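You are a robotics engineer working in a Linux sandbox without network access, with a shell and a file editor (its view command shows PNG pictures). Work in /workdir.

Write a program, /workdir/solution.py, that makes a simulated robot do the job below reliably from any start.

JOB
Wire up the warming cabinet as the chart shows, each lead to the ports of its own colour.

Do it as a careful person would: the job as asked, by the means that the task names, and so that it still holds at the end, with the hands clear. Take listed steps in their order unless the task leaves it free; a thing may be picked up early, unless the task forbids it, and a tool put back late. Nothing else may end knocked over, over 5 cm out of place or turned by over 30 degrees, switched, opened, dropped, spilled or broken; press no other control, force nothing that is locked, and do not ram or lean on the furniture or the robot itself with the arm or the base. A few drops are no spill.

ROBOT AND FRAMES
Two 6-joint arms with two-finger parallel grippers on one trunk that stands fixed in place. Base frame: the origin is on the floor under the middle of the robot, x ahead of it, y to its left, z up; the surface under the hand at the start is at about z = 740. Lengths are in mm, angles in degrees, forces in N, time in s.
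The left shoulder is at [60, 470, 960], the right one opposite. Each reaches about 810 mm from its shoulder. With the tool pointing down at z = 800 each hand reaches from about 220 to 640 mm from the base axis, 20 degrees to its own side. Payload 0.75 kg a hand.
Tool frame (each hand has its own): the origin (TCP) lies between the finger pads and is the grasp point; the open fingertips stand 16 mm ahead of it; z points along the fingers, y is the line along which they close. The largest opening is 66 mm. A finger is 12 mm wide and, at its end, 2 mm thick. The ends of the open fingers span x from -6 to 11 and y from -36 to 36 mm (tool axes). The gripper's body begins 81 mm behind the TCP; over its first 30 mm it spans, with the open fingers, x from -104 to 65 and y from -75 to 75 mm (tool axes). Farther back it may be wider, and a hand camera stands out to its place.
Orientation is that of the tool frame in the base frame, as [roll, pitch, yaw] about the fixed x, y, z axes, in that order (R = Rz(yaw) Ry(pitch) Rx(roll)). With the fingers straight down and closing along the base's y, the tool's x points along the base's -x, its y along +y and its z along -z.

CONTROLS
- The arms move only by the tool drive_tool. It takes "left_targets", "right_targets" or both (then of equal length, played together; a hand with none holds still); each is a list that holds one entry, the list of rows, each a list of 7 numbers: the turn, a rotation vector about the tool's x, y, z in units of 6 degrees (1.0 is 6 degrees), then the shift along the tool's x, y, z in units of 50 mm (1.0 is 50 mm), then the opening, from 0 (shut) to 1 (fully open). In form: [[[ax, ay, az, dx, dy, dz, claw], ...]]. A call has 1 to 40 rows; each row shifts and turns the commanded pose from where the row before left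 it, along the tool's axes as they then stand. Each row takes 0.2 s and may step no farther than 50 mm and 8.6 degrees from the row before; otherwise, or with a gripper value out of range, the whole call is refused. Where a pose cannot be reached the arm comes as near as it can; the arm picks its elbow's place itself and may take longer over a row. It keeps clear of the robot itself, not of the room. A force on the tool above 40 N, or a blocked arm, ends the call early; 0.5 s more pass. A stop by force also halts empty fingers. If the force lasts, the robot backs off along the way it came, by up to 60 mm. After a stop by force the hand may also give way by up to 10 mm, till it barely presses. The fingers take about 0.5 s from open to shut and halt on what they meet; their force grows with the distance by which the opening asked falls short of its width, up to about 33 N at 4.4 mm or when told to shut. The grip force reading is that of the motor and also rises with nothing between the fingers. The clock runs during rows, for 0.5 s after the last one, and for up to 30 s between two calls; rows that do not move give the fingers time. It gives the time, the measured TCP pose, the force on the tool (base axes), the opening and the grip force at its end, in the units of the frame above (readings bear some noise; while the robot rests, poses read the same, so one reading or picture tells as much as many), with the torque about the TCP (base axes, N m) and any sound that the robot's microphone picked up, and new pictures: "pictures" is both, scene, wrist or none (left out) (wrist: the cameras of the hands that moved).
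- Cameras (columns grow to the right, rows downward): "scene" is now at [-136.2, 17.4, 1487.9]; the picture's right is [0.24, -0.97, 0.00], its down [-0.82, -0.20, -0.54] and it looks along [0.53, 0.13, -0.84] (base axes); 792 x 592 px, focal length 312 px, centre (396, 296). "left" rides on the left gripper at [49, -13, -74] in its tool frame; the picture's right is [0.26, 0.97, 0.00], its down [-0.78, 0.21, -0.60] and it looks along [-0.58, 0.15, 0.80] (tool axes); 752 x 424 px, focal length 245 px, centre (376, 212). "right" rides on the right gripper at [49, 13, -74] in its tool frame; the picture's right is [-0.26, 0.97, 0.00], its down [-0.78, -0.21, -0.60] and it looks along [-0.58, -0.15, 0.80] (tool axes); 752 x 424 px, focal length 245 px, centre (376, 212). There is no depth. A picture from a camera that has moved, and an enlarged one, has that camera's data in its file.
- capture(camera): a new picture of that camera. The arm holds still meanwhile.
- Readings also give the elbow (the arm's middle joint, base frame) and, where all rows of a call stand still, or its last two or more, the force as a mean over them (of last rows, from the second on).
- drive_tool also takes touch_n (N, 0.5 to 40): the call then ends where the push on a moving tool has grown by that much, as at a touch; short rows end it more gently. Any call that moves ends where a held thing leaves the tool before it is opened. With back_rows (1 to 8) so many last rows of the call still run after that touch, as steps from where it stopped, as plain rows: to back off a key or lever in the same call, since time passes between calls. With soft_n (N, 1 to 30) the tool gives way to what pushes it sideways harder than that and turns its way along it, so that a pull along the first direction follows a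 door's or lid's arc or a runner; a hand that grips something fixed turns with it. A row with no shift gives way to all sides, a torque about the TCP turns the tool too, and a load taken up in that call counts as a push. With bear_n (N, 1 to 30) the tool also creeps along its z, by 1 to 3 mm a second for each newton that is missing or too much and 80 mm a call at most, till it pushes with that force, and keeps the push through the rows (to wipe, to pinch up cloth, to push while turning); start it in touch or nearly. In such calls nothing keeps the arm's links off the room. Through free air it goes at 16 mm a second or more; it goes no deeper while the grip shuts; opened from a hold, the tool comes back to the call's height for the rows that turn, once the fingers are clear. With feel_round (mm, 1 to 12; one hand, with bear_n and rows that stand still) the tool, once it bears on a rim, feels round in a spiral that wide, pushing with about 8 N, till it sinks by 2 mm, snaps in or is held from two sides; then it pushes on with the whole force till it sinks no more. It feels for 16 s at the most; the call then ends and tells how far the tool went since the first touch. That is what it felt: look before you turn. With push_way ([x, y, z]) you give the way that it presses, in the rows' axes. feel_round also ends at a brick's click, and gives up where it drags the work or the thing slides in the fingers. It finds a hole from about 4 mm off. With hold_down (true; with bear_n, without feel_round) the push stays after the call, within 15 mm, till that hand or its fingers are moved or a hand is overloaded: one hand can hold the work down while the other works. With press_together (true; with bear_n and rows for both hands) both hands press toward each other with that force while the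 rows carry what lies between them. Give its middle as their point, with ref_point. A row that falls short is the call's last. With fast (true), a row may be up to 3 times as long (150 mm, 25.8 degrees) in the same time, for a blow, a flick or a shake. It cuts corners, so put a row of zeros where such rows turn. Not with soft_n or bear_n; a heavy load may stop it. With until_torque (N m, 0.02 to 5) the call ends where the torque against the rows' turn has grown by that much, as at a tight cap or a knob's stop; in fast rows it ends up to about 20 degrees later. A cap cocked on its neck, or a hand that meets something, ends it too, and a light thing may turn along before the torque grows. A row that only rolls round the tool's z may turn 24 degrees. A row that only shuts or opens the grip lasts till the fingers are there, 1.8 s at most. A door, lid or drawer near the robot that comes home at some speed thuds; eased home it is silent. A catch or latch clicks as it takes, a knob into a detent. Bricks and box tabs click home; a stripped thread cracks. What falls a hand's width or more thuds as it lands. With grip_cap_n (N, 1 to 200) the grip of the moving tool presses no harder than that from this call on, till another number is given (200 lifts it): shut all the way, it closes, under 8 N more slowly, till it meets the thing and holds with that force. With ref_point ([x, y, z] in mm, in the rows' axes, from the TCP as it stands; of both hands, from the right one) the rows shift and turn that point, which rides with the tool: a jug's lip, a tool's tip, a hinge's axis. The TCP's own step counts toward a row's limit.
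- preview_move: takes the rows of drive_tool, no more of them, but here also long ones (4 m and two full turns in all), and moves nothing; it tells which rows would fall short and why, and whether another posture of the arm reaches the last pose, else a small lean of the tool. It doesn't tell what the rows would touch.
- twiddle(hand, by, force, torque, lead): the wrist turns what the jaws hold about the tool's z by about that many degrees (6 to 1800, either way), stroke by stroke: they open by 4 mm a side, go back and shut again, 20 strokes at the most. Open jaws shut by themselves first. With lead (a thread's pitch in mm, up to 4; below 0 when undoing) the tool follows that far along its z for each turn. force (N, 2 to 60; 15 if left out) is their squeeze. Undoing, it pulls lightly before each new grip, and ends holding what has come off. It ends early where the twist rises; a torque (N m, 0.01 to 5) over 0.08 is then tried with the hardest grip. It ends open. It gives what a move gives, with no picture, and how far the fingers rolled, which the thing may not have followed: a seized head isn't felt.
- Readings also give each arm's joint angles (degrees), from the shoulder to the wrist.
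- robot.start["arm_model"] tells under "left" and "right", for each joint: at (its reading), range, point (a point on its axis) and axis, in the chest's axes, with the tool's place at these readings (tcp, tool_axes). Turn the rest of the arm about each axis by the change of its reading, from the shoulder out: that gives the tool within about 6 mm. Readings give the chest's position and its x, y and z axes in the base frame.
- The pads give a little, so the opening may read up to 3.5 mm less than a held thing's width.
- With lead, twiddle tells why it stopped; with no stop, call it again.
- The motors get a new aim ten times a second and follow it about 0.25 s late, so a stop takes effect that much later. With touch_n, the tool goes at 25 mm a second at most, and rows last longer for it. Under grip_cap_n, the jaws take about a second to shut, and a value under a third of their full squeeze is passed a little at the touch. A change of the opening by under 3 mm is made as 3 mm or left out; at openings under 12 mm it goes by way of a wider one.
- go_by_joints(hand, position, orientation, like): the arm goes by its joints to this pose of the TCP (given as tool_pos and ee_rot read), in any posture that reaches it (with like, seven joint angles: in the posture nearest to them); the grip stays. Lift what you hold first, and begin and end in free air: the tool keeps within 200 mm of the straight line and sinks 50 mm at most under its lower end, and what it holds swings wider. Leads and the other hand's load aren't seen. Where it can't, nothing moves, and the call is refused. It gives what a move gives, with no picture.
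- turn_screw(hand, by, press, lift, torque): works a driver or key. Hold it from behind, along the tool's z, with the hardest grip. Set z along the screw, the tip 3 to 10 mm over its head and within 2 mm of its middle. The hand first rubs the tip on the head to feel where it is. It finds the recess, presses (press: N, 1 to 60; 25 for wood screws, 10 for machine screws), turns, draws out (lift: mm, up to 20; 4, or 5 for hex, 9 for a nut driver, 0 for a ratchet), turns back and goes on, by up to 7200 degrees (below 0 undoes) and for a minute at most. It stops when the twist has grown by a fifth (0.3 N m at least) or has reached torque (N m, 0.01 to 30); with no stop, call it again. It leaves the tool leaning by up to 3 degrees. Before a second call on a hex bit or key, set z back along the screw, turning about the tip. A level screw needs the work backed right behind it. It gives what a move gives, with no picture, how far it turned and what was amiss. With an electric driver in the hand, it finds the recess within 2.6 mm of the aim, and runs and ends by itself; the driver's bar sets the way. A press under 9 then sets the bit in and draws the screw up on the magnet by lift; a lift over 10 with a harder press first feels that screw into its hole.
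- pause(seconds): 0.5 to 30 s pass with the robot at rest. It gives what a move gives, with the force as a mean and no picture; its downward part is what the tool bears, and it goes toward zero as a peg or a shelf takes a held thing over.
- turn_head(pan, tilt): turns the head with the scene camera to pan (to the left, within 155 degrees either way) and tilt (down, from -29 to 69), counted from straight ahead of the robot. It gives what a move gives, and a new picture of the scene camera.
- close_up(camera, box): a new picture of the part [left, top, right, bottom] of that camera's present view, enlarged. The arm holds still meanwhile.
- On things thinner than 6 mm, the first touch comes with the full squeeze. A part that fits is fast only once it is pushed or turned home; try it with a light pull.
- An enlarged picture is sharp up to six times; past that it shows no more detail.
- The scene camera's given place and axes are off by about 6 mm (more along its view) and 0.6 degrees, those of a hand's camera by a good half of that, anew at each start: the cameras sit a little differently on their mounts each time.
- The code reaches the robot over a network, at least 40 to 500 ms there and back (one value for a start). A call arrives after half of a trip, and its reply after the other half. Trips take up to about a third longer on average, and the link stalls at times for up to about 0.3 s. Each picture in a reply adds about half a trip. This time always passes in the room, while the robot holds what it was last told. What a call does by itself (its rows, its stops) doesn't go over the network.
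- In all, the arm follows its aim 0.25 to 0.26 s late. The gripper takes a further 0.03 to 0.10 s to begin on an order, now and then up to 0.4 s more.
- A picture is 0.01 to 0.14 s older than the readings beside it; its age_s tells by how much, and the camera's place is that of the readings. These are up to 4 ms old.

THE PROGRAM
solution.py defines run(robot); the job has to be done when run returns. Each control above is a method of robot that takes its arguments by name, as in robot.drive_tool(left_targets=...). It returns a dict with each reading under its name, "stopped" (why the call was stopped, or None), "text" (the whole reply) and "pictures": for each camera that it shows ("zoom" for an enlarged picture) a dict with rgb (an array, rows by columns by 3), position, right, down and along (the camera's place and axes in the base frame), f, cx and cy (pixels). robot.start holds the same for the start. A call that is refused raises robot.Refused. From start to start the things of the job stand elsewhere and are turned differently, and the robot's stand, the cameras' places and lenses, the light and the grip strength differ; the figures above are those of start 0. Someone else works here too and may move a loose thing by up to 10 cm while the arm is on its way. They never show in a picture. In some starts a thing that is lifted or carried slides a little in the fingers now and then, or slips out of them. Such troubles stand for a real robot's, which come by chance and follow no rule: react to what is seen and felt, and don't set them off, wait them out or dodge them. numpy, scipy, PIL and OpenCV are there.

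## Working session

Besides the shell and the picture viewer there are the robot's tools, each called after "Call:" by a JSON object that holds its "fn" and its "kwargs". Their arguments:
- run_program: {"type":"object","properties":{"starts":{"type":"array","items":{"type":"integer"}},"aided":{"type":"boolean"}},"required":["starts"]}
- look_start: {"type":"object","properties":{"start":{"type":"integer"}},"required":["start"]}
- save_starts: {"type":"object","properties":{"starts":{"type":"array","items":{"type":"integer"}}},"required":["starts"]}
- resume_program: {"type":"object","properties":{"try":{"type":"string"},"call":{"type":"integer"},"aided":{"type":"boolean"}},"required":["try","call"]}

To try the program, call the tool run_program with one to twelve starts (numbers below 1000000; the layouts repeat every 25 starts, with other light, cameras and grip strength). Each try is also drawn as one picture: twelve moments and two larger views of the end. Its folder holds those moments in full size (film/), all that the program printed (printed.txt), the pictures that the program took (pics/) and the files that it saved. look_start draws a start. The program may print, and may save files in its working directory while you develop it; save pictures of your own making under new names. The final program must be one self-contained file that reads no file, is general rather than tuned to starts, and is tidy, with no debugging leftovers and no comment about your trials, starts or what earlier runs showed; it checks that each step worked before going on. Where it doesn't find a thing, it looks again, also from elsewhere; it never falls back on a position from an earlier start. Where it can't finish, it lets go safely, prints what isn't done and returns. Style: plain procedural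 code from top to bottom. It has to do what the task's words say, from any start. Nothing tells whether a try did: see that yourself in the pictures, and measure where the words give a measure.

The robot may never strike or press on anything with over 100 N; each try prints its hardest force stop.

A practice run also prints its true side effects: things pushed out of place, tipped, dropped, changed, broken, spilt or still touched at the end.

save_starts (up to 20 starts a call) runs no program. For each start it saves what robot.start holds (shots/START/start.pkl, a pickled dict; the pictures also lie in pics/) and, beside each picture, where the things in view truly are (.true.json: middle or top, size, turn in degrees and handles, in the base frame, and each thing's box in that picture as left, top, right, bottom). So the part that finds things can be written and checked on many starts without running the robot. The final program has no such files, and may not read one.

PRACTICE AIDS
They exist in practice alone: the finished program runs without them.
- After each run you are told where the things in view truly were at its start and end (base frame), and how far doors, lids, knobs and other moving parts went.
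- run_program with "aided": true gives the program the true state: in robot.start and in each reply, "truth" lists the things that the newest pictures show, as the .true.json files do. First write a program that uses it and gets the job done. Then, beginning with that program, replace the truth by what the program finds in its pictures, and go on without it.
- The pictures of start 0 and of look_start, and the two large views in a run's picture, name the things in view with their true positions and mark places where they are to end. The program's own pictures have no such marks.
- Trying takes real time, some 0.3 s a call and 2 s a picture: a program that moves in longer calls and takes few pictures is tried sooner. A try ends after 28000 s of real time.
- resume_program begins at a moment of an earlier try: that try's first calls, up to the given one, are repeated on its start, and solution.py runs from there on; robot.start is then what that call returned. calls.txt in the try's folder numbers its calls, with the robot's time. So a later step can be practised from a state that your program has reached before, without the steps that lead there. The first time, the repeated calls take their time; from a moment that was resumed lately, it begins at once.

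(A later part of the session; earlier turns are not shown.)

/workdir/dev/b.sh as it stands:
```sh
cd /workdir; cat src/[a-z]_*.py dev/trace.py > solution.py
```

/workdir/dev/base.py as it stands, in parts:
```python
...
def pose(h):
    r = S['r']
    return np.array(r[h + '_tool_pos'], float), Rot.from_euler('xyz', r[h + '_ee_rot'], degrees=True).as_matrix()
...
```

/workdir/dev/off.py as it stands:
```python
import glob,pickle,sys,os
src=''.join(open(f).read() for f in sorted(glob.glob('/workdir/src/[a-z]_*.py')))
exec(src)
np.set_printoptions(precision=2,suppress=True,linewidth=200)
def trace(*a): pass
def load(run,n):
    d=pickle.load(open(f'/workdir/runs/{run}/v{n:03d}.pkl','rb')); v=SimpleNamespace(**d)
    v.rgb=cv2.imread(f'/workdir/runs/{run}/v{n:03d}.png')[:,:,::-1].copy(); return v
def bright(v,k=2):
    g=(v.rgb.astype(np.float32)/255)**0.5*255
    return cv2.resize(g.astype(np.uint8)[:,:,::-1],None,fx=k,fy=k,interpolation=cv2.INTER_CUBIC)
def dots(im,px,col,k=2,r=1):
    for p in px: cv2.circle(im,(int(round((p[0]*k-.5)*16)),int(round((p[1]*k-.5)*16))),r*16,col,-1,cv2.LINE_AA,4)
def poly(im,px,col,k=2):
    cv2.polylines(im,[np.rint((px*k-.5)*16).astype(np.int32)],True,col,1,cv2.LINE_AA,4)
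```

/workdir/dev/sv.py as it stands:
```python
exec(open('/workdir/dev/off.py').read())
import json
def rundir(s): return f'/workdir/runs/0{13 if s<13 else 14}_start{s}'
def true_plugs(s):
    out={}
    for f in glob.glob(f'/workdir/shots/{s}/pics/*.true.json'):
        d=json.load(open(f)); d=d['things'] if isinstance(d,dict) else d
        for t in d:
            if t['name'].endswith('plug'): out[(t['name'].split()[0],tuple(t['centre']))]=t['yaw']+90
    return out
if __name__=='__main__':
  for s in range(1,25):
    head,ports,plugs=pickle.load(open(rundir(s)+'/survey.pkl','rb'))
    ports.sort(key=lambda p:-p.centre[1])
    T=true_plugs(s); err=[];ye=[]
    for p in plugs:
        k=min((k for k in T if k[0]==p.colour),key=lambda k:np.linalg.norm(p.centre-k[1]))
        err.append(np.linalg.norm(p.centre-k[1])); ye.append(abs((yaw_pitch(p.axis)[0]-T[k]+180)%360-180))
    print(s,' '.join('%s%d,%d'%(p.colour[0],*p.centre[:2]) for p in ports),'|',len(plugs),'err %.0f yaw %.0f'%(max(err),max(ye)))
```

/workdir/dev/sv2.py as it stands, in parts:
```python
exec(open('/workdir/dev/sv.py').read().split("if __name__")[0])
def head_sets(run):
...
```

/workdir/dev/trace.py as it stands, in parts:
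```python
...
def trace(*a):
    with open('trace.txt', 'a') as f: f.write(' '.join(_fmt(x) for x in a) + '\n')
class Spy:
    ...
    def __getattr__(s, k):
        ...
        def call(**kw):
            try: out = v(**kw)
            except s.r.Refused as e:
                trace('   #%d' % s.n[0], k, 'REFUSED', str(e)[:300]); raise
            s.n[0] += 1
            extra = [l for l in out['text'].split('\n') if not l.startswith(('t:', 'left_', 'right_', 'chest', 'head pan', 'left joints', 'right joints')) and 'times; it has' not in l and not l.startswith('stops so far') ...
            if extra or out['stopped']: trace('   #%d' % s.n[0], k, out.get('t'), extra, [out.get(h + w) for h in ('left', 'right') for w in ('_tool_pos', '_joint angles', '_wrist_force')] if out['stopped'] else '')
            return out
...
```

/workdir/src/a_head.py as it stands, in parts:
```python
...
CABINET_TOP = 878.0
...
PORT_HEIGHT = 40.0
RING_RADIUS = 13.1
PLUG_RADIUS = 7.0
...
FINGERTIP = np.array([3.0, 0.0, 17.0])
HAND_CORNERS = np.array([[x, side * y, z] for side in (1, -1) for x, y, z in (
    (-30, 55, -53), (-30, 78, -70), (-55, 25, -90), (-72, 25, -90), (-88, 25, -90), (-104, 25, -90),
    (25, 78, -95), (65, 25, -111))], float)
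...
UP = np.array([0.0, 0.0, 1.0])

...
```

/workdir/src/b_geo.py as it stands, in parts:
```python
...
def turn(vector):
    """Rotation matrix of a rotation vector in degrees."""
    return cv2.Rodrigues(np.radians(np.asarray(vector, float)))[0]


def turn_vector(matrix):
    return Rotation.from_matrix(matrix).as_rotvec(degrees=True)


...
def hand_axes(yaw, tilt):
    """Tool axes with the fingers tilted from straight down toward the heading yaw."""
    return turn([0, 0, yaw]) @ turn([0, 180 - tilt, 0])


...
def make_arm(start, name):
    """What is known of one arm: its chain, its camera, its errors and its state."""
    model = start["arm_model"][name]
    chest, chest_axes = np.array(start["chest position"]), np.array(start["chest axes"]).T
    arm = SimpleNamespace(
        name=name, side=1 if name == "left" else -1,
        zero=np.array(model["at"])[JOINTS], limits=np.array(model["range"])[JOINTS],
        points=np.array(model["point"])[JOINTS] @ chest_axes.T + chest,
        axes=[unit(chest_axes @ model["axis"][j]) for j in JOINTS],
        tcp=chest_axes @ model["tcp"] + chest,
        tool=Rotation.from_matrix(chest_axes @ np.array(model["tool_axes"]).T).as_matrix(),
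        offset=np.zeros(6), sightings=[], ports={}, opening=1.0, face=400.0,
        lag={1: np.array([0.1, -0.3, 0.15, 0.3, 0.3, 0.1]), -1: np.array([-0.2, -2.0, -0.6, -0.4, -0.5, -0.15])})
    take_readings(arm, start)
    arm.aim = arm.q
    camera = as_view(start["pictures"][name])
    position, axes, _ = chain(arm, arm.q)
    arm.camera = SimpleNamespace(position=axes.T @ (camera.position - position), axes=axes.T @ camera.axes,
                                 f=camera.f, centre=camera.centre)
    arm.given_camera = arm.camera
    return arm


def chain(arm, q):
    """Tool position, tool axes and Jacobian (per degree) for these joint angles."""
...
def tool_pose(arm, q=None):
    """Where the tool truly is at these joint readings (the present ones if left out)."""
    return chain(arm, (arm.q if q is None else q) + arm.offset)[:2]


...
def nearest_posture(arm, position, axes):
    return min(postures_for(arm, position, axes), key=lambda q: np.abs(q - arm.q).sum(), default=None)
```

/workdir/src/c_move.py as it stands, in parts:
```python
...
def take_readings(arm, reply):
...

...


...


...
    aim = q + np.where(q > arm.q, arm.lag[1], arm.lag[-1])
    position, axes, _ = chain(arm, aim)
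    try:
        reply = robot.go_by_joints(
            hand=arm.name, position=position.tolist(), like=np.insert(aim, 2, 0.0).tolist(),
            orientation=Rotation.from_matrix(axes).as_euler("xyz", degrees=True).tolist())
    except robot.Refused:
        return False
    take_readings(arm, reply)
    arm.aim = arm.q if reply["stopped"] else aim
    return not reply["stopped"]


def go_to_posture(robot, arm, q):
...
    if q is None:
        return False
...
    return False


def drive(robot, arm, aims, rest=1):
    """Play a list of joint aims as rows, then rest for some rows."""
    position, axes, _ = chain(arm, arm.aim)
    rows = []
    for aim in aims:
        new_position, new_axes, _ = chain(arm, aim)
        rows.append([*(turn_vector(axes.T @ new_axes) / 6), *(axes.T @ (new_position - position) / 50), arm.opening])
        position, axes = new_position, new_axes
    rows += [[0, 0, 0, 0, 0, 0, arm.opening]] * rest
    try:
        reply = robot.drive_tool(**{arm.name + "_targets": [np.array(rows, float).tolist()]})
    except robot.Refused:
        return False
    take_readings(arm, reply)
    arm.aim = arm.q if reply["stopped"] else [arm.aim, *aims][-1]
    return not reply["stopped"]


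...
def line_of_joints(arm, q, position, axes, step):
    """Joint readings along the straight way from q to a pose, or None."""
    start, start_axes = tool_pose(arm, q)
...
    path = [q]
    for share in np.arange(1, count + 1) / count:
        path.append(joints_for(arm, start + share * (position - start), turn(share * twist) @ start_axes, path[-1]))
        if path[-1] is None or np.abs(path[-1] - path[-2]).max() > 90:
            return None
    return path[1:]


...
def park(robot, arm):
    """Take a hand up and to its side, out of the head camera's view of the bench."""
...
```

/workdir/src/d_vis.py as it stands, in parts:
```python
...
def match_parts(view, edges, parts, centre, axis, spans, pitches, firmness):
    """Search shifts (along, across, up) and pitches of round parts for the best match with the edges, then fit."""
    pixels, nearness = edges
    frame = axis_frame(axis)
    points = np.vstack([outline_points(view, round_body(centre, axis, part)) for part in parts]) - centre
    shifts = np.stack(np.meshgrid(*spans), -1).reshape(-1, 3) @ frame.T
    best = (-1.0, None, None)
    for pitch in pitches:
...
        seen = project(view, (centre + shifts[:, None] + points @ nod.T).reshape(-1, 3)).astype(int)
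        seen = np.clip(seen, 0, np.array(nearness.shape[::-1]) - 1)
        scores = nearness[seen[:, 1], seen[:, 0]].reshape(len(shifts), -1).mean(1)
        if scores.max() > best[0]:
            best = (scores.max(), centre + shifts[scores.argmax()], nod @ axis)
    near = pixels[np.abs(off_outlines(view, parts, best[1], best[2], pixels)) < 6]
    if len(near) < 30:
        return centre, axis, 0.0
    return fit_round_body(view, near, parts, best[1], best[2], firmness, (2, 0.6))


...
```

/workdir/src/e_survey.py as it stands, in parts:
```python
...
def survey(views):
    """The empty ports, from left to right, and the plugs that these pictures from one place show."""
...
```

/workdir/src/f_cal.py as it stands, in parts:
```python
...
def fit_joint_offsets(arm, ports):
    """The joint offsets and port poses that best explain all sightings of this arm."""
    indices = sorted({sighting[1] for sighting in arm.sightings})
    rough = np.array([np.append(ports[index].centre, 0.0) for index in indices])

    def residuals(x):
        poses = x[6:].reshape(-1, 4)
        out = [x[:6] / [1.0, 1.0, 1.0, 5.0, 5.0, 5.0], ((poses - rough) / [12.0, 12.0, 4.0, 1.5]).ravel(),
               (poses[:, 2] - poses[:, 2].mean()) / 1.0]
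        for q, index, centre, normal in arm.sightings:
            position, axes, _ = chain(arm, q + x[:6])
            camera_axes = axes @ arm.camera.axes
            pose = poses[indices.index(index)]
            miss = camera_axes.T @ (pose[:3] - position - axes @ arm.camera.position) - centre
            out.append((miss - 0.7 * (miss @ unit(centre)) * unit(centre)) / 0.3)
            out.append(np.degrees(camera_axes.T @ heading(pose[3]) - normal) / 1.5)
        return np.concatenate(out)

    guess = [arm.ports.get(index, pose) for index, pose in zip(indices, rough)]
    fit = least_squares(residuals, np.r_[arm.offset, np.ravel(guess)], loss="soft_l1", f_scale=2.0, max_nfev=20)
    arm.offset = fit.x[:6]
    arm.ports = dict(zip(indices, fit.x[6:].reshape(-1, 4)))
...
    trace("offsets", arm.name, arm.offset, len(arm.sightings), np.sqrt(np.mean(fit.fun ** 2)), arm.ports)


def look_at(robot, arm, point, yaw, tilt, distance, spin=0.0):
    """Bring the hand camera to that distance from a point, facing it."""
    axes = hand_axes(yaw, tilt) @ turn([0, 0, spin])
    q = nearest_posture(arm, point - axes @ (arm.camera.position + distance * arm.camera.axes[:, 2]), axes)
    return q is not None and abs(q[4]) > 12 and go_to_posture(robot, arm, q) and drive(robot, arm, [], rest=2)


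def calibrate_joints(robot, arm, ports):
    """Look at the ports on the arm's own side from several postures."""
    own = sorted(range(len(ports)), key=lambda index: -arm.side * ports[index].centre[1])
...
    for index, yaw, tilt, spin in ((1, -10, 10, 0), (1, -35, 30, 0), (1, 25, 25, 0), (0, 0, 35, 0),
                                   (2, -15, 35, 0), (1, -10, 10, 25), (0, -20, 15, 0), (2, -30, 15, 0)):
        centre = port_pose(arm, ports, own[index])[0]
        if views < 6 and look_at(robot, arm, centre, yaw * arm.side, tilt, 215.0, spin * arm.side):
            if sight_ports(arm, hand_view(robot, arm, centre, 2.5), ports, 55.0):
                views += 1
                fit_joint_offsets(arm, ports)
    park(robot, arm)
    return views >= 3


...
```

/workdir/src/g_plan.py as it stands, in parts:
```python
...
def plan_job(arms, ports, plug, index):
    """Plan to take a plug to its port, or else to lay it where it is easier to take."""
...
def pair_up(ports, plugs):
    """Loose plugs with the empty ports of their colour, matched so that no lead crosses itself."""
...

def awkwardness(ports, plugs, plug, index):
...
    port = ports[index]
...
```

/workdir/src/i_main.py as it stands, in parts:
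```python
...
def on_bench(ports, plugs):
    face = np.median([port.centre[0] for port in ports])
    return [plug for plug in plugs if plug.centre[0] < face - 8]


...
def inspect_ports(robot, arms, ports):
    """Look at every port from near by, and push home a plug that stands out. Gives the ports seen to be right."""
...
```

```bash
cd /workdir && sed -n 1,22p src/h_hand.py && python3 - <<'EOF'
def sub(p, old, new, n=1):
    s=open(p).read(); assert s.count(old)>=1, (p, old); open(p,'w').write(s.replace(old,new,n))
def cut(p, a, b, new):
    s=open(p).read(); i=s.index(a); j=s.index(b,i) if b else len(s); open(p,'w').write(s[:i]+new+s[j:])
cut('/workdir/src/c_move.py','def go_to_posture','def drive','''def room_around(arm, q):
    """How far the hand stays from the boxes, the chart behind them and the leads before them."""
    position, axes = tool_pose(arm, q)
    x, _, z = (position + HAND_POINTS @ axes.T).T
    return min(np.maximum(arm.face - x, z - CABINET_TOP).min(), arm.face + 110 - x.max(), z.min() - LEADS_TOP)


def swings_clear(arm, start, end):
    rooms = [room_around(arm, start + share * (end - start)) for share in np.linspace(0, 1, 13)]
    return min(rooms) > min(25.0, rooms[0] - 2, rooms[-1] - 2)


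def swing(robot, arm, q):
    """Turn all joints together to these readings."""
    aim = q + np.where(q > arm.q, arm.lag[1], arm.lag[-1])
    position, axes, _ = chain(arm, aim)
    try:
        reply = robot.go_by_joints(
            hand=arm.name, position=position.tolist(), like=np.insert(aim, 2, 0.0).tolist(),
            orientation=Rotation.from_matrix(axes).as_euler("xyz", degrees=True).tolist())
    except robot.Refused:
        return False
    take_readings(arm, reply)
    arm.aim = arm.q if reply["stopped"] else aim
    return not reply["stopped"]


def go_to_posture(robot, arm, q):
    """Go through free air by the joints, with the shoulder raised on the way where the hand would sweep too low."""
    if q is None:
        return False
    for lift in (0, 8, 16, 24, 32):
        raised = np.array([0, -lift, 0, 0, 0, 0])
        way = [arm.q, arm.q + raised, q + raised, q] if lift else [arm.q, q]
        if all(swings_clear(arm, *leg) for leg in zip(way, way[1:])):
            trace("   #lift", lift) if lift else None
            return all(swing(robot, arm, posture) for posture in way[1:])
    trace("   #no clear way", arm.q, q)
    return False


''')
s=open('/workdir/src/c_move.py').read()
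s=s.replace("    swing = turn_vector(axes @ start_axes.T)\n    count = min(38, math.ceil(max(np.linalg.norm(position - start) / step, np.linalg.norm(swing) / 4, 1)))","    twist = turn_vector(axes @ start_axes.T)\n    count = min(38, math.ceil(max(np.linalg.norm(position - start) / step, np.linalg.norm(twist) / 4, 1)))").replace("turn(share * swing)","turn(share * twist)")
open('/workdir/src/c_move.py','w').write(s)
sub('/workdir/src/d_vis.py',"        swing = turn(pitch * frame[:, 1])","        nod = turn(pitch * frame[:, 1])")
sub('/workdir/src/d_vis.py',"points @ swing.T","points @ nod.T")
sub('/workdir/src/d_vis.py',"swing @ axis","nod @ axis")
sub('/workdir/src/a_head.py',"UP = np.array","HAND_POINTS = np.vstack([HAND_CORNERS, FINGERTIP + [0, 36, 0], FINGERTIP - [0, 36, 0]])\nUP = np.array")
sub('/workdir/src/a_head.py',"PORT_HEIGHT = 40.0\n","LEADS_TOP = 785.0\nPORT_HEIGHT = 40.0\n")
sub('/workdir/src/b_geo.py',"ports={}, opening=1.0,","ports={}, opening=1.0, face=400.0,")
sub('/workdir/src/f_cal.py',"    arm.ports = dict(zip(indices, fit.x[6:].reshape(-1, 4)))\n","    arm.ports = dict(zip(indices, fit.x[6:].reshape(-1, 4)))\n    arm.face = np.median([pose[0] for pose in arm.ports.values()])\n")
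sub('/workdir/src/f_cal.py',"    views = 0\n","    arm.face, views = np.median([port.centre[0] for port in ports]) - 15, 0\n")
sub('/workdir/src/f_cal.py',"    return go_to_posture(robot, arm, q) and drive","    return q is not None and abs(q[4]) > 12 and go_to_posture(robot, arm, q) and drive")
cut('/workdir/src/g_plan.py','def awkwardness',None,'''def awkwardness(ports, plugs, plug, index):
    """Low for a plug that lies free, and whose lead will neither sweep over another plug nor hang over it."""
    port = ports[index]
    others = [other.centre for other in plugs if other is not plug]
    covers = sum(max(0.0, 1 - abs(y) / 60) * np.clip((170 - x) / 100, 0, 1.5) for x, y, _ in port.centre - np.reshape(
        others, (-1, 3)))
    sweeps = sum((other[1] - plug.centre[1]) * (other[1] - port.centre[1]) < 0 for other in others)
    return covers + 1.5 * sweeps + 8 * plug.clutter + (port.centre[0] - plug.centre[0]) / 500 + port.tries


''')
sub('/workdir/dev/trace.py',"""trace('   #%d' % s.n[0], k, out.get('t'), extra, out['stopped'])""","""trace('   #%d' % s.n[0], k, out.get('t'), extra, [out.get(h + w) for h in ('left', 'right') for w in ('_tool_pos', '_joint angles', '_wrist_force')] if out['stopped'] else '')""")
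EOF
sh dev/b.sh && python3 -c "import ast;ast.parse(open('solution.py').read())" && grep -n "swing" solution.py
```

```text
# --------------------------------------------------------- handling a plug

def measure_lying_plug(robot, arm, plug):
    """The plug that lies near the expected place, as the hand camera measures it, or None."""
    view = hand_view(robot, arm, plug.centre, 2.8)
    for middle, pixels in blobs_near(view, plug.colour, plug.centre, (220, 900), 35.0):
        pixels = clear_of_fingers(arm, view, pixels)
        if len(pixels) < 30:
            continue
        guess = at_height(view, ray(view, middle), plug.centre[2])
        centre, axis, _ = fit_round_body(view, pixels, [BARREL, BOOT], guess, plug.axis, [0.01, 0.01, 0.1, 0.05, 2.0])
        centre, axis, agreeing = match_parts(view, find_edges(view), [BARREL, BOOT], centre, axis,
                                             [span(3, 0.5), span(0.8, 0.4), span(3, 0.3)], span(9, 3), [0.02] * 5)
        trace("lying", centre, yaw_pitch(axis), agreeing, "expected", plug.centre)
        if agreeing > 90 and abs(centre[2] - plug.centre[2]) < 15 and angle_between(axis, plug.axis) < 35:
            return SimpleNamespace(colour=plug.colour, centre=centre, axis=axis)
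    return None


def holds_plug(arm):
    return arm.opening == 0 and 10.5 < arm.gap < 14.5

190:    swing = -arm.side * math.degrees(math.atan2(wrist[1], wrist[0]))
192:        q = joints_for(arm, position, axes, np.array([swing, 20.0, 100.0, roll, 40.0, swing - roll]))
230:def swings_clear(arm, start, end):
235:def swing(robot, arm, q):
257:        if all(swings_clear(arm, *leg) for leg in zip(way, way[1:])):
259:            return all(swing(robot, arm, posture) for posture in way[1:])
```

```bash
cd /workdir && sed -i 's/    swing = -arm.side/    bearing = -arm.side/; s/np.array(\[swing, 20.0, 100.0, roll, 40.0, swing - roll\])/np.array([bearing, 20.0, 100.0, roll, 40.0, bearing - roll])/' src/b_geo.py && cat > dev/dry.py <<'EOF'
exec(open('/workdir/dev/sv2.py').read().split("if __name__")[0])
log=[]
def trace(*a):
    if a[0].startswith('   #'): log.append(a[0].strip()+(str(a[1]) if 'lift' in a[0] else ''))
def swing(robot,arm,q): arm.q=arm.aim=q; return True
def drive(robot,arm,aims,rest=1):
    if len(aims): arm.q=arm.aim=aims[-1]
    return True
def hand_view(*a): log.append('v'); return None
def sight_ports(*a): return [1]
def fit_joint_offsets(arm,ports):
    arm.ports={i:np.append(p.centre,0) for i,p in enumerate(ports)}; arm.face=np.median([p.centre[0] for p in ports])
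def measure_seat(*a): log.append('s'); return 0.5
for s in range(1,25):
    start=pickle.load(open(f'/workdir/shots/{s}/start.pkl','rb'))
    head,ports,plugs=pickle.load(open(rundir(s)+'/survey.pkl','rb')); ports.sort(key=lambda p:-p.centre[1])
    for p in ports: p.filled=False; p.tries=0
    arms=[make_arm(start,n) for n in ('left','right')]
    log.clear()
    for arm in arms:
        ok=go_to_posture(None,arm,nearest_posture(arm,np.array([320.,220*arm.side,930]),hand_axes(0,-10))); log.append('c' if ok else 'C!'); park(None,arm)
    for arm in arms: calibrate_joints(None,arm,ports); log.append('|')
    plugs=on_bench(ports,plugs)
    for plug,i in pair_up(ports,plugs):
        plan=plan_job(arms,ports,plug,i)
        log.append('NOPLAN' if not plan else ('%s%.0f%s'%(plan.arm.name[0],plan.cost,'B' if plan.way is way_to_bench else '')+('' if go_to_posture(None,plan.arm,plan.q) else '!!')))
        if plan: park(None,plan.arm)
    n=len(inspect_ports(None,arms,ports))
    print(s,' '.join(log).replace('v ','v').replace('s ','s'),n)
EOF
OMP_NUM_THREADS=1 python3 dev/dry.py
```

```text
Traceback (most recent call last):
  File "/workdir/dev/dry.py", line 1, in <module>
    exec(open('/workdir/dev/sv2.py').read().split("if __name__")[0])
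    ~~~~^^^^^^^^^^^^^^^^^^^^^^^^^^^^^^^^^^^^^^^^^^^^^^^^^^^^^^^^^^^^
  File "<string>", line 1
    exec(open('/workdir/dev/sv.py').read().split("
                                                 ^
SyntaxError: unterminated string literal (detected at line 1)
```

```bash
cd /workdir && sed -i '1s/.*/exec(open("\/workdir\/dev\/sv.py").read().split("if __name__")[0])/' dev/dry.py && OMP_NUM_THREADS=1 python3 dev/dry.py
```

```text
1 c c vvvvvv| vvvvvv| l2 #lift8 l6 #lift8 l3 l0 r0 l0 r0 sssss#lift8 ss 7
2 c c vvvvvv| vvvvvv| r1 l1 l0 l1 r3 l0 r0 ssss#lift8 sss 7
3 c c vvvvvv| vvvvvv| l2 l3 l0 l1 r1 l0 r1 sssssss 7
4 c c vv#lift8 vvvv| vvvvvv| r2 l0 l0 r2 r4 l1 r0 sssssss 7
5 c c vvvvvv| vvvvvv| l2 l3 l0 l1 r0 l0 r0 sssssss 7
6 c c vv#lift8 vvvv| vvvvvv| r0 l9B l2 r1 r2 r2 r3 sssssss 7
7 c c vv#lift8 vvvv| vv#lift8 vvvv| l2 l1 l0 l1 r0 l0 r0 sssssss 7
8 c c vv#lift8 vvvv| vvvvvv| #lift8 l3 #lift8 l1 l0 l2 r1 l1 r2 sssssss 7
9 c c vvvvvv| vv#lift8 vvvv| l2 l3 l0 l1 r0 l0 r3 sssssss 7
10 c c vvvvvv| vvvvvv| #lift8 r1 #lift8 l5 l0 l1 r1 l0 r0 ssss#lift8 sss 7
11 c c vvvvvv| vvvvvv| r1 l0 #lift8 l0 #lift8 #lift8 l1 #lift8 r1 l0 r0 ssss#lift8 #lift8 sss 7
12 c c vvvvvv| vvvvvv| #lift8 r1 #lift8 l0 l1 #lift8 l3 #lift8 r1 l2 r9 sssssss 7
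13 c c vvvvvv| vvvvvv| r1 l6 l1 l3 r1 l2 r1 sssssss 7
14 c c vvvvvv| vvvvvv| r0 #lift8 l1 #lift8 l0 #lift8 r2 #lift8 r1 #lift8 l1 #lift8 #no clear way r2!! sss#lift8 ssss 7
15 c c vv#lift8 vvvv| vv#lift8 vvvv| l2 l1 l0 l1 r0 l0 r0 sssssss 7
16 c c vvvvvv| vvvvvv| l1 #no clear way l5!! l0 l0 r1 l0 r0 sssssss 7
17 c c #lift16 vvvvvv| vvvvvv| r0 l0 l1 #lift8 r1 #lift8 r1 #lift8 r1 #lift8 r3 ss#lift8 #lift8 sssss 7
18 c c vvvvvv| vvvvvv| #lift8 r2 #lift8 l1 l0 l1 r1 #lift8 l0 #lift8 r0 ssss#lift8 #lift8 sss 7
19 c c #lift8 vv#lift8 vvvv| v#lift16 vvvvv| #lift8 r0 #lift8 l1 l1 r0 r7 r1 r6 ss#lift8 sssss 7
20 c c vvvvvv| vvvvvv| r0 l4 #no clear way l1!! l3 r1 #lift24 l2 #lift24 r1 sssssss 7
21 c c vv#lift8 vvvv| vvvvvv| r3 l7 l1 l2 r1 l1 r0 sssssss 7
22 c c vv#lift8 vvvv| vvvvvv| r2 l2 l0 l2 r1 l1 r4 sssssss 7
23 c c #lift16 vv#lift8 vvvv| v#lift16 vvvvv| #lift8 r0 #lift8 l0 #lift8 l1 #lift8 #lift8 r0 #lift8 #lift8 r2 #lift8 r0 #no clear way r6!! ss#lift16 #lift8 sssss 7
24 c c vvvvvv| vvvvvv| r0 l1 #lift8 l1 #lift8 r2 r1 l2 r1 sss#lift8 ssss 7
```

```bash
cd /workdir && python3 - <<'EOF'
s=open('dev/dry.py').read()
s=s.replace("for s in range(1,25):","for s in (14,16,20,23):").replace("        if plan: park(None,plan.arm)","""        if log[-1].endswith('!!'):
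            a=plan.arm; print(a.name,a.face,a.q,plan.q,plan.tilt,plug.centre)
            for t in np.linspace(0,1,9):
                q=a.q+t*(plan.q-a.q); print('   ',tool_pose(a,q)[0],'%.0f'%room_around(a,q),' lifted %.0f'%room_around(a,q+[0,-16,0,0,0,0]),' down %.0f'%room_around(a,plan.q+[0,-16*(1-t),0,0,0,0]))
        if plan: park(None,plan.arm)""")
open('dev/dry2.py','w').write(s)
EOF
OMP_NUM_THREADS=1 python3 dev/dry2.py
```

```text
right 444.88353731002695 [  0.02 -18.64 111.2   -0.01  87.49  -0.05] [ 23.91  -2.73 138.35 -52.52  20.98  75.63] 35 [ 408.91 -378.56  747.  ]
    [ 320. -470. 1050.] 131  lifted 195  down 89
    [ 339.16 -477.9  1024.68] 115  lifted 174  down 76
    [ 357.76 -481.95 1002.13] 101  lifted 157  down 64
    [ 375.58 -480.72  981.83] 79  lifted 144  down 52
    [ 391.79 -473.1   962.96] 60  lifted 136  down 39
    [ 404.97 -458.5   944.54] 43  lifted 131  down 27
    [ 413.26 -437.06  925.66] 26  lifted 127  down 22
    [ 414.59 -409.75  905.66] 17  lifted 111  down 24
    [ 406.96 -378.36  884.31] 27  lifted 89  down 27
14 c c vvvvvv| vvvvvv| r0 #lift8 l1 #lift8 l0 #lift8 r2 #lift8 r1 #lift8 l1 #lift8 #no clear way r2!! sss#lift8 ssss 7
left 495.4929367843775 [  0.03 -18.7  111.25   0.    87.49  -0.01] [ 10.35   2.64 138.    70.86 -12.83 -58.04] 45 [463.78 440.31 747.  ]
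    [ 320.  470. 1050.] 178  lifted 223  down 104
    [ 353.41  433.66 1023.77] 139  lifted 204  down 90
    [ 383.48  401.46 1003.51] 103  lifted 192  down 76
    [410.93 377.73 987.08] 83  lifted 180  down 62
    [435.46 365.53 971.57] 67  lifted 167  down 47
    [455.46 366.37 954.23] 52  lifted 143  down 33
    [468.24 380.23 933.4 ] 33  lifted 127  down 21
    [470.57 405.6  909.15] 14  lifted 122  down 19
    [459.58 439.8  883.48] 22  lifted 104  down 22
16 c c vvvvvv| vvvvvv| l1 #no clear way l5!! l0 l0 r1 l0 r0 sssssss 7
left 489.4402785568179 [ -0.03 -18.7  111.22   0.    87.53  -0.07] [ 44.12  20.58 102.1  -31.14  37.37  60.63] 30 [457.25 172.83 747.  ]
    [ 320.  470. 1050.] 172  lifted 223  down 121
    [ 353.27  455.17 1033.24] 137  lifted 207  down 108
    [ 384.68  433.38 1015.61] 117  lifted 178  down 91
    [412.94 404.51 997.04] 97  lifted 153  down 74
    [436.64 368.72 977.39] 77  lifted 134  down 57
    [454.28 326.54 956.49] 57  lifted 121  down 40
    [464.36 278.87 934.16] 36  lifted 115  down 24
    [465.49 227.07 910.22] 18  lifted 115  down 22
    [456.49 172.9  884.52] 24  lifted 121  down 24
20 c c vvvvvv| vvvvvv| r0 l4 #no clear way l1!! l3 r1 #lift24 l2 #lift24 r1 sssssss 7
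right 422.94004645806666 [  0.04 -18.67 111.25  -0.    87.47  -0.02] [ -1.97  -9.64 153.05 -45.99 -11.15  37.31] 45 [ 390.79 -452.95  747.  ]
    [ 320. -470. 1050.] 109  lifted 173  down 85
    [ 343.52 -490.58 1019.66] 94  lifted 152  down 73
    [ 363.68 -508.07  993.46] 84  lifted 138  down 62
    [ 380.6  -519.9   970.75] 69  lifted 129  down 50
    [ 393.9  -524.06  950.57] 49  lifted 126  down 38
    [ 402.64 -519.36  931.96] 31  lifted 120  down 26
    [ 405.39 -505.49  914.36] 15  lifted 114  down 15
    [ 400.53 -483.08  897.89] 11  lifted 100  down 18
    [ 386.61 -453.64  883.48] 21  lifted 85  down 21
23 c c #lift16 vv#lift8 vvvv| v#lift16 vvvvv| #lift8 r0 #lift8 l0 #lift8 l1 #lift8 #lift8 r0 #lift8 #lift8 r2 #lift8 r0 #no clear way r6!! ss#lift16 #lift8 sssss 7
```

```bash
cd /workdir && python3 - <<'EOF'
def cut(p, a, b, new):
    s=open(p).read(); i=s.index(a); j=s.index(b,i) if b else len(s); open(p,'w').write(s[:i]+new+s[j:])
cut('/workdir/src/c_move.py','def swings_clear','def swing(','''def room_along(arm, way):
    return min(room_around(arm, q) for start, end in zip(way, way[1:]) for q in np.linspace(start, end, 13))


''')
cut('/workdir/src/c_move.py','def go_to_posture','def drive','''def go_to_posture(robot, arm, q):
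    """Go through free air by the joints, with the shoulder raised on the way where the hand would sweep too low."""
    if q is None:
        return False
    lifts = np.outer([8, 16, 24, 32], [0, -1, 0, 0, 0, 0])
    ways = [[arm.q, q]] + [[arm.q, arm.q + lift, q + lift, q] for lift in lifts]
    enough = min(22.0, room_around(arm, arm.q) - 5, room_around(arm, q) - 5)
    way = max(ways, key=lambda way: min(room_along(arm, way), enough))
    trace("   #lift", len(way), room_along(arm, way), enough) if room_along(arm, way) < enough - 3 else None
    return room_along(arm, way) > enough - 10 and all(swing(robot, arm, posture) for posture in way[1:])


''')
EOF
sed -i "s/(str(a\[1\]) if 'lift' in a\[0\] else '')/str(np.round(a[1:]))/" dev/dry.py; OMP_NUM_THREADS=1 python3 dev/dry.py | grep '#\|!'; sh dev/b.sh
```

```text
(no output)
```

Call:
{"fn": "run_program", "kwargs": {"starts": [12,13,14,15,16,17,18,19,20,21,22,23]}}

```text
start 12: the program ran to its end; ended at 463 s after 340 calls; force stops 0; side effects: none; picture: runs/021_start12/film.png
truly, at the start (base frame, mm): red lead middle [285.0, 169.0, 743.0]; red plug middle [349.0, 275.0, 747.0], turned -71.0 degrees; red plug middle [400.0, 123.0, 747.0], turned -71.0 degrees; orange lead middle [284.0, -210.0, 742.0]; orange plug middle [333.0, 26.0, 747.0], turned -75.0 degrees; orange plug middle [442.0, -390.0, 747.0], turned -75.0 degrees; blue lead middle [315.0, -85.0, 743.0]; blue plug middle [450.0, 54.0, 747.0], turned -106.0 degrees; blue plug middle [360.0, -253.0, 747.0], turned -106.0 degrees; green lead middle [397.0, -154.0, 749.0]; green plug middle [446.0, -54.0, 747.0], turned -94.0 degrees
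truly, at the end (base frame, mm): red lead middle [386.0, 142.0, 761.0]; red plug middle [480.0, 220.0, 780.0], turned -90.0 degrees; red plug middle [479.0, 65.0, 780.0], turned -90.0 degrees; orange lead middle [342.0, -148.0, 754.0]; orange plug middle [479.0, 15.0, 780.0], turned -90.0 degrees; orange plug middle [478.0, -295.0, 780.0], turned -89.0 degrees; blue lead middle [391.0, -204.0, 759.0]; blue plug middle [479.0, -35.0, 780.0], turned -91.0 degrees; blue plug middle [480.0, -355.0, 780.0], turned -91.0 degrees; green lead middle [409.0, -171.0, 760.0]; green plug middle [481.0, -85.0, 780.0], turned -90.0 degrees
All plugs are home in the ports of their colour.

start 13: the program ran to its end; ended at 439 s after 361 calls; force stops 0; side effects: none; picture: runs/021_start13/film.png
truly, at the start (base frame, mm): red lead middle [296.0, 217.0, 743.0]; red plug middle [416.0, 251.0, 747.0], turned -114.0 degrees; red plug middle [350.0, 105.0, 747.0], turned -114.0 degrees; orange lead middle [248.0, -165.0, 741.0]; orange plug middle [371.0, 41.0, 747.0], turned -94.0 degrees; orange plug middle [338.0, -387.0, 747.0], turned -94.0 degrees; blue lead middle [321.0, -78.0, 743.0]; blue plug middle [438.0, 65.0, 747.0], turned -99.0 degrees; blue plug middle [387.0, -251.0, 747.0], turned -99.0 degrees; green lead middle [389.0, -140.0, 749.0]; green plug middle [420.0, -31.0, 747.0], turned -93.0 degrees
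truly, at the end (base frame, mm): red lead middle [386.0, 142.0, 759.0]; red plug middle [480.0, 220.0, 780.0], turned -90.0 degrees; red plug middle [479.0, 65.0, 780.0], turned -89.0 degrees; orange lead middle [360.0, -174.0, 753.0]; orange plug middle [479.0, 15.0, 779.0], turned -90.0 degrees; orange plug middle [479.0, -295.0, 779.0], turned -89.0 degrees; blue lead middle [388.0, -193.0, 756.0]; blue plug middle [480.0, -35.0, 780.0], turned -91.0 degrees; blue plug middle [479.0, -355.0, 779.0], turned -91.0 degrees; green lead middle [409.0, -171.0, 759.0]; green plug middle [481.0, -85.0, 780.0], turned -91.0 degrees
All plugs are home in the ports of their colour.

start 14: the program ran to its end; ended at 1454 s after 1009 calls; force stops 48, the hardest at 66 N; side effects: none; picture: runs/021_start14/film.png
truly, at the start (base frame, mm): red lead middle [283.0, 216.0, 743.0]; red plug middle [391.0, 278.0, 747.0], turned -100.0 degrees; red plug middle [363.0, 120.0, 747.0], turned -100.0 degrees; orange lead middle [302.0, -150.0, 742.0]; orange plug middle [399.0, 57.0, 747.0], turned -94.0 degrees; orange plug middle [411.0, -372.0, 747.0], turned -92.0 degrees; blue lead middle [305.0, -148.0, 745.0]; blue plug middle [401.0, 4.0, 747.0], turned -94.0 degrees; blue plug middle [399.0, -311.0, 747.0], turned -94.0 degrees; green lead middle [335.0, -169.0, 749.0]; green plug middle [367.0, -73.0, 747.0], turned -93.0 degrees
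truly, at the end (base frame, mm): red lead middle [336.0, 142.0, 759.0]; red plug middle [430.0, 220.0, 779.0], turned -90.0 degrees; red plug middle [429.0, 65.0, 780.0], turned -90.0 degrees; orange lead middle [299.0, -171.0, 748.0]; orange plug middle [429.0, 14.0, 780.0], turned -89.0 degrees; orange plug middle [411.0, -373.0, 747.0], turned -91.0 degrees; blue lead middle [340.0, -195.0, 757.0]; blue plug middle [430.0, -35.0, 780.0], turned -90.0 degrees; blue plug middle [430.0, -355.0, 780.0], turned -90.0 degrees; green lead middle [359.0, -171.0, 760.0]; green plug middle [432.0, -85.0, 780.0], turned -91.0 degrees
Not done: no plug was seen to be home in these ports: blue, green, orange

start 15: the program ran to its end; ended at 420 s after 349 calls; force stops 0; side effects: none; picture: runs/021_start15/film.png
truly, at the start (base frame, mm): red lead middle [372.0, 331.0, 743.0]; red plug middle [425.0, 443.0, 747.0], turned -66.0 degrees; red plug middle [492.0, 297.0, 747.0], turned -65.0 degrees; orange lead middle [348.0, -11.0, 742.0]; orange plug middle [470.0, 196.0, 747.0], turned -94.0 degrees; orange plug middle [439.0, -233.0, 747.0], turned -94.0 degrees; blue lead middle [353.0, -42.0, 743.0]; blue plug middle [441.0, 121.0, 747.0], turned -88.0 degrees; blue plug middle [451.0, -199.0, 747.0], turned -88.0 degrees; green lead middle [441.0, -24.0, 749.0]; green plug middle [487.0, 64.0, 747.0], turned -94.0 degrees
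truly, at the end (base frame, mm): red lead middle [436.0, 292.0, 760.0]; red plug middle [529.0, 370.0, 780.0], turned -90.0 degrees; red plug middle [530.0, 215.0, 780.0], turned -90.0 degrees; orange lead middle [390.0, 9.0, 754.0]; orange plug middle [529.0, 165.0, 780.0], turned -90.0 degrees; orange plug middle [529.0, -145.0, 780.0], turned -91.0 degrees; blue lead middle [440.0, -45.0, 757.0]; blue plug middle [530.0, 115.0, 780.0], turned -90.0 degrees; blue plug middle [530.0, -205.0, 780.0], turned -90.0 degrees; green lead middle [459.0, -20.0, 760.0]; green plug middle [532.0, 65.0, 780.0], turned -90.0 degrees
All plugs are home in the ports of their colour.

start 16: the program ran to its end; ended at 560 s after 448 calls; force stops 10, the hardest at 60 N; side effects: none; picture: runs/021_start16/film.png
truly, at the start (base frame, mm): red lead middle [369.0, 355.0, 743.0]; red plug middle [459.0, 441.0, 747.0], turned -86.0 degrees; red plug middle [469.0, 281.0, 747.0], turned -86.0 degrees; orange lead middle [292.0, -10.0, 743.0]; orange plug middle [374.0, 214.0, 747.0], turned -86.0 degrees; orange plug middle [414.0, -213.0, 747.0], turned -84.0 degrees; blue lead middle [269.0, 7.0, 743.0]; blue plug middle [393.0, 143.0, 747.0], turned -97.0 degrees; blue plug middle [335.0, -171.0, 747.0], turned -109.0 degrees; green lead middle [392.0, -32.0, 749.0]; green plug middle [436.0, 61.0, 747.0], turned -86.0 degrees
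truly, at the end (base frame, mm): red lead middle [387.0, 292.0, 759.0]; red plug middle [480.0, 370.0, 780.0], turned -90.0 degrees; red plug middle [480.0, 215.0, 780.0], turned -89.0 degrees; orange lead middle [365.0, -27.0, 756.0]; orange plug middle [480.0, 165.0, 779.0], turned -90.0 degrees; orange plug middle [480.0, -145.0, 780.0], turned -91.0 degrees; blue lead middle [388.0, -41.0, 758.0]; blue plug middle [479.0, 115.0, 779.0], turned -90.0 degrees; blue plug middle [479.0, -204.0, 781.0], turned -92.0 degrees; green lead middle [409.0, -21.0, 760.0]; green plug middle [481.0, 65.0, 780.0], turned -90.0 degrees
All plugs are home in the ports of their colour.

start 17: the program ran to its end; ended at 698 s after 519 calls; force stops 1, the hardest at 44 N; side effects: none; picture: runs/021_start17/film.png
truly, at the start (base frame, mm): red lead middle [229.0, 167.0, 743.0]; red plug middle [332.0, 236.0, 747.0], turned -96.0 degrees; red plug middle [315.0, 77.0, 747.0], turned -96.0 degrees; orange lead middle [240.0, -198.0, 743.0]; orange plug middle [343.0, 23.0, 747.0], turned -84.0 degrees; orange plug middle [359.0, -406.0, 747.0], turned -90.0 degrees; blue lead middle [264.0, -175.0, 743.0]; blue plug middle [395.0, -43.0, 747.0], turned -105.0 degrees; blue plug middle [311.0, -352.0, 747.0], turned -105.0 degrees; green lead middle [332.0, -214.0, 749.0]; green plug middle [356.0, -110.0, 747.0], turned -89.0 degrees; wiring chart middle [708.0, 57.0, 873.0], turned -91.0 degrees
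truly, at the end (base frame, mm): red lead middle [336.0, 91.0, 760.0]; red plug middle [429.0, 170.0, 779.0], turned -89.0 degrees; red plug middle [430.0, 14.0, 781.0], turned -89.0 degrees; orange lead middle [295.0, -198.0, 759.0]; orange plug middle [429.0, -35.0, 780.0], turned -91.0 degrees; orange plug middle [429.0, -345.0, 779.0], turned -91.0 degrees; blue lead middle [342.0, -234.0, 760.0]; blue plug middle [429.0, -85.0, 779.0], turned -90.0 degrees; blue plug middle [429.0, -405.0, 780.0], turned -90.0 degrees; green lead middle [359.0, -221.0, 759.0]; green plug middle [432.0, -135.0, 780.0], turned -90.0 degrees
Not done: no plug was seen to be home in these ports: blue

start 18: the program ran to its end; ended at 419 s after 338 calls; force stops 0; side effects: none; picture: runs/021_start18/film.png
truly, at the start (base frame, mm): red lead middle [274.0, 282.0, 743.0]; red plug middle [368.0, 364.0, 747.0], turned -89.0 degrees; red plug middle [371.0, 204.0, 747.0], turned -89.0 degrees; orange lead middle [285.0, -115.0, 742.0]; orange plug middle [388.0, 88.0, 747.0], turned -102.0 degrees; orange plug middle [360.0, -339.0, 747.0], turned -93.0 degrees; blue lead middle [271.0, -99.0, 744.0]; blue plug middle [384.0, 46.0, 747.0], turned -98.0 degrees; blue plug middle [344.0, -270.0, 747.0], turned -98.0 degrees; green lead middle [346.0, -95.0, 749.0]; green plug middle [391.0, 8.0, 747.0], turned -96.0 degrees
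truly, at the end (base frame, mm): red lead middle [336.0, 192.0, 759.0]; red plug middle [428.0, 270.0, 780.0], turned -90.0 degrees; red plug middle [429.0, 115.0, 780.0], turned -90.0 degrees; orange lead middle [290.0, -91.0, 754.0]; orange plug middle [430.0, 65.0, 780.0], turned -90.0 degrees; orange plug middle [428.0, -245.0, 780.0], turned -91.0 degrees; blue lead middle [339.0, -145.0, 757.0]; blue plug middle [430.0, 15.0, 780.0], turned -90.0 degrees; blue plug middle [429.0, -305.0, 780.0], turned -90.0 degrees; green lead middle [359.0, -121.0, 761.0]; green plug middle [431.0, -35.0, 780.0], turned -90.0 degrees
All plugs are home in the ports of their colour.

start 19: the program ran to its end; ended at 471 s after 403 calls; force stops 1, the hardest at 40 N; side effects: none; picture: runs/021_start19/film.png
truly, at the start (base frame, mm): red lead middle [242.0, 116.0, 743.0]; red plug middle [303.0, 224.0, 747.0], turned -69.0 degrees; red plug middle [359.0, 74.0, 747.0], turned -69.0 degrees; orange lead middle [260.0, -234.0, 742.0]; orange plug middle [370.0, -20.0, 747.0], turned -91.0 degrees; orange plug middle [364.0, -450.0, 747.0], turned -91.0 degrees; blue lead middle [259.0, -237.0, 745.0]; blue plug middle [317.0, -59.0, 747.0], turned -76.0 degrees; blue plug middle [384.0, -372.0, 747.0], turned -78.0 degrees; green lead middle [347.0, -207.0, 749.0]; green plug middle [394.0, -97.0, 747.0], turned -83.0 degrees; wiring chart middle [679.0, 131.0, 873.0], turned -99.0 degrees
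truly, at the end (base frame, mm): red lead middle [336.0, 91.0, 759.0]; red plug middle [429.0, 170.0, 780.0], turned -90.0 degrees; red plug middle [428.0, 15.0, 780.0], turned -89.0 degrees; orange lead middle [291.0, -190.0, 754.0]; orange plug middle [430.0, -35.0, 780.0], turned -90.0 degrees; orange plug middle [429.0, -345.0, 780.0], turned -90.0 degrees; blue lead middle [339.0, -244.0, 757.0]; blue plug middle [429.0, -85.0, 780.0], turned -90.0 degrees; blue plug middle [428.0, -405.0, 780.0], turned -90.0 degrees; green lead middle [359.0, -221.0, 760.0]; green plug middle [432.0, -135.0, 780.0], turned -91.0 degrees
All plugs are home in the ports of their colour.

start 20: the program ran to its end; ended at 554 s after 444 calls; force stops 0; side effects: none; picture: runs/021_start20/film.png
truly, at the start (base frame, mm): red lead middle [376.0, 265.0, 743.0]; red plug middle [481.0, 332.0, 747.0], turned -98.0 degrees; red plug middle [459.0, 173.0, 747.0], turned -98.0 degrees; orange lead middle [336.0, -68.0, 742.0]; orange plug middle [461.0, 132.0, 747.0], turned -99.0 degrees; orange plug middle [421.0, -293.0, 747.0], turned -96.0 degrees; blue lead middle [293.0, -56.0, 744.0]; blue plug middle [427.0, 68.0, 747.0], turned -107.0 degrees; blue plug middle [339.0, -236.0, 747.0], turned -106.0 degrees; green lead middle [391.0, -182.0, 749.0]; green plug middle [434.0, -93.0, 747.0], turned -91.0 degrees
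truly, at the end (base frame, mm): red lead middle [397.0, 172.0, 752.0]; red plug middle [473.0, 314.0, 747.0], turned -53.0 degrees; red plug middle [480.0, 65.0, 779.0], turned -89.0 degrees; orange lead middle [342.0, -134.0, 752.0]; orange plug middle [478.0, 15.0, 780.0], turned -90.0 degrees; orange plug middle [479.0, -295.0, 780.0], turned -91.0 degrees; blue lead middle [325.0, -155.0, 753.0]; blue plug middle [478.0, -35.0, 780.0], turned -90.0 degrees; blue plug middle [374.0, -260.0, 748.0], turned -60.0 degrees; green lead middle [409.0, -170.0, 760.0]; green plug middle [482.0, -85.0, 780.0], turned -91.0 degrees
Not done: no plug was seen to be home in these ports: red, red, orange, blue, green, orange, blue

start 21: the program ran to its end; ended at 821 s after 684 calls; force stops 7, the hardest at 43 N; side effects: none; picture: runs/021_start21/film.png
truly, at the start (base frame, mm): red lead middle [340.0, 299.0, 743.0]; red plug middle [449.0, 357.0, 747.0], turned -102.0 degrees; red plug middle [416.0, 201.0, 747.0], turned -102.0 degrees; orange lead middle [243.0, -99.0, 739.0]; orange plug middle [375.0, 101.0, 747.0], turned -97.0 degrees; orange plug middle [322.0, -324.0, 747.0], turned -97.0 degrees; blue lead middle [324.0, -25.0, 743.0]; blue plug middle [443.0, 116.0, 747.0], turned -100.0 degrees; blue plug middle [387.0, -199.0, 747.0], turned -100.0 degrees; green lead middle [392.0, -94.0, 749.0]; green plug middle [430.0, 13.0, 747.0], turned -95.0 degrees
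truly, at the end (base frame, mm): red lead middle [381.0, 211.0, 751.0]; red plug middle [447.0, 351.0, 747.0], turned -55.0 degrees; red plug middle [479.0, 115.0, 779.0], turned -89.0 degrees; orange lead middle [360.0, -123.0, 752.0]; orange plug middle [479.0, 65.0, 780.0], turned -90.0 degrees; orange plug middle [479.0, -245.0, 779.0], turned -89.0 degrees; blue lead middle [388.0, -142.0, 758.0]; blue plug middle [479.0, 15.0, 780.0], turned -89.0 degrees; blue plug middle [479.0, -305.0, 779.0], turned -91.0 degrees; green lead middle [409.0, -121.0, 759.0]; green plug middle [482.0, -35.0, 780.0], turned -90.0 degrees
Not done: no plug was seen to be home in these ports: red, red, orange, blue, green, orange, blue

start 22: the program ran to its end; ended at 516 s after 347 calls; force stops 0; side effects: none; picture: runs/021_start22/film.png
truly, at the start (base frame, mm): red lead middle [286.0, 258.0, 743.0]; red plug middle [392.0, 324.0, 747.0], turned -98.0 degrees; red plug middle [368.0, 165.0, 747.0], turned -98.0 degrees; orange lead middle [290.0, -159.0, 742.0]; orange plug middle [367.0, 69.0, 747.0], turned -82.0 degrees; orange plug middle [425.0, -357.0, 747.0], turned -82.0 degrees; blue lead middle [326.0, -99.0, 743.0]; blue plug middle [435.0, 51.0, 747.0], turned -96.0 degrees; blue plug middle [401.0, -267.0, 747.0], turned -96.0 degrees; green lead middle [383.0, -103.0, 749.0]; green plug middle [407.0, -1.0, 747.0], turned -96.0 degrees
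truly, at the end (base frame, mm): red lead middle [387.0, 193.0, 760.0]; red plug middle [480.0, 270.0, 780.0], turned -90.0 degrees; red plug middle [480.0, 115.0, 780.0], turned -90.0 degrees; orange lead middle [341.0, -91.0, 753.0]; orange plug middle [480.0, 65.0, 780.0], turned -90.0 degrees; orange plug middle [479.0, -245.0, 779.0], turned -91.0 degrees; blue lead middle [388.0, -145.0, 755.0]; blue plug middle [479.0, 15.0, 779.0], turned -90.0 degrees; blue plug middle [479.0, -305.0, 779.0], turned -89.0 degrees; green lead middle [410.0, -121.0, 759.0]; green plug middle [482.0, -35.0, 780.0], turned -91.0 degrees
All plugs are home in the ports of their colour.

start 23: the program ran to its end; ended at 441 s after 348 calls; force stops 0; side effects: none; picture: runs/021_start23/film.png
truly, at the start (base frame, mm): red lead middle [278.0, 151.0, 743.0]; red plug middle [354.0, 250.0, 747.0], turned -78.0 degrees; red plug middle [388.0, 94.0, 747.0], turned -78.0 degrees; orange lead middle [257.0, -257.0, 742.0]; orange plug middle [314.0, -23.0, 747.0], turned -77.0 degrees; orange plug middle [409.0, -443.0, 747.0], turned -77.0 degrees; blue lead middle [305.0, -205.0, 743.0]; blue plug middle [394.0, -43.0, 747.0], turned -89.0 degrees; blue plug middle [401.0, -363.0, 747.0], turned -89.0 degrees; green lead middle [343.0, -212.0, 749.0]; green plug middle [389.0, -116.0, 747.0], turned -93.0 degrees; wiring chart middle [707.0, 73.0, 873.0], turned -104.0 degrees
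truly, at the end (base frame, mm): red lead middle [336.0, 92.0, 761.0]; red plug middle [429.0, 170.0, 780.0], turned -90.0 degrees; red plug middle [429.0, 15.0, 780.0], turned -89.0 degrees; orange lead middle [290.0, -190.0, 754.0]; orange plug middle [429.0, -35.0, 780.0], turned -91.0 degrees; orange plug middle [428.0, -345.0, 780.0], turned -91.0 degrees; blue lead middle [339.0, -244.0, 758.0]; blue plug middle [429.0, -85.0, 780.0], turned -90.0 degrees; blue plug middle [429.0, -405.0, 780.0], turned -91.0 degrees; green lead middle [359.0, -220.0, 760.0]; green plug middle [431.0, -135.0, 780.0], turned -90.0 degrees
All plugs are home in the ports of their colour.
```

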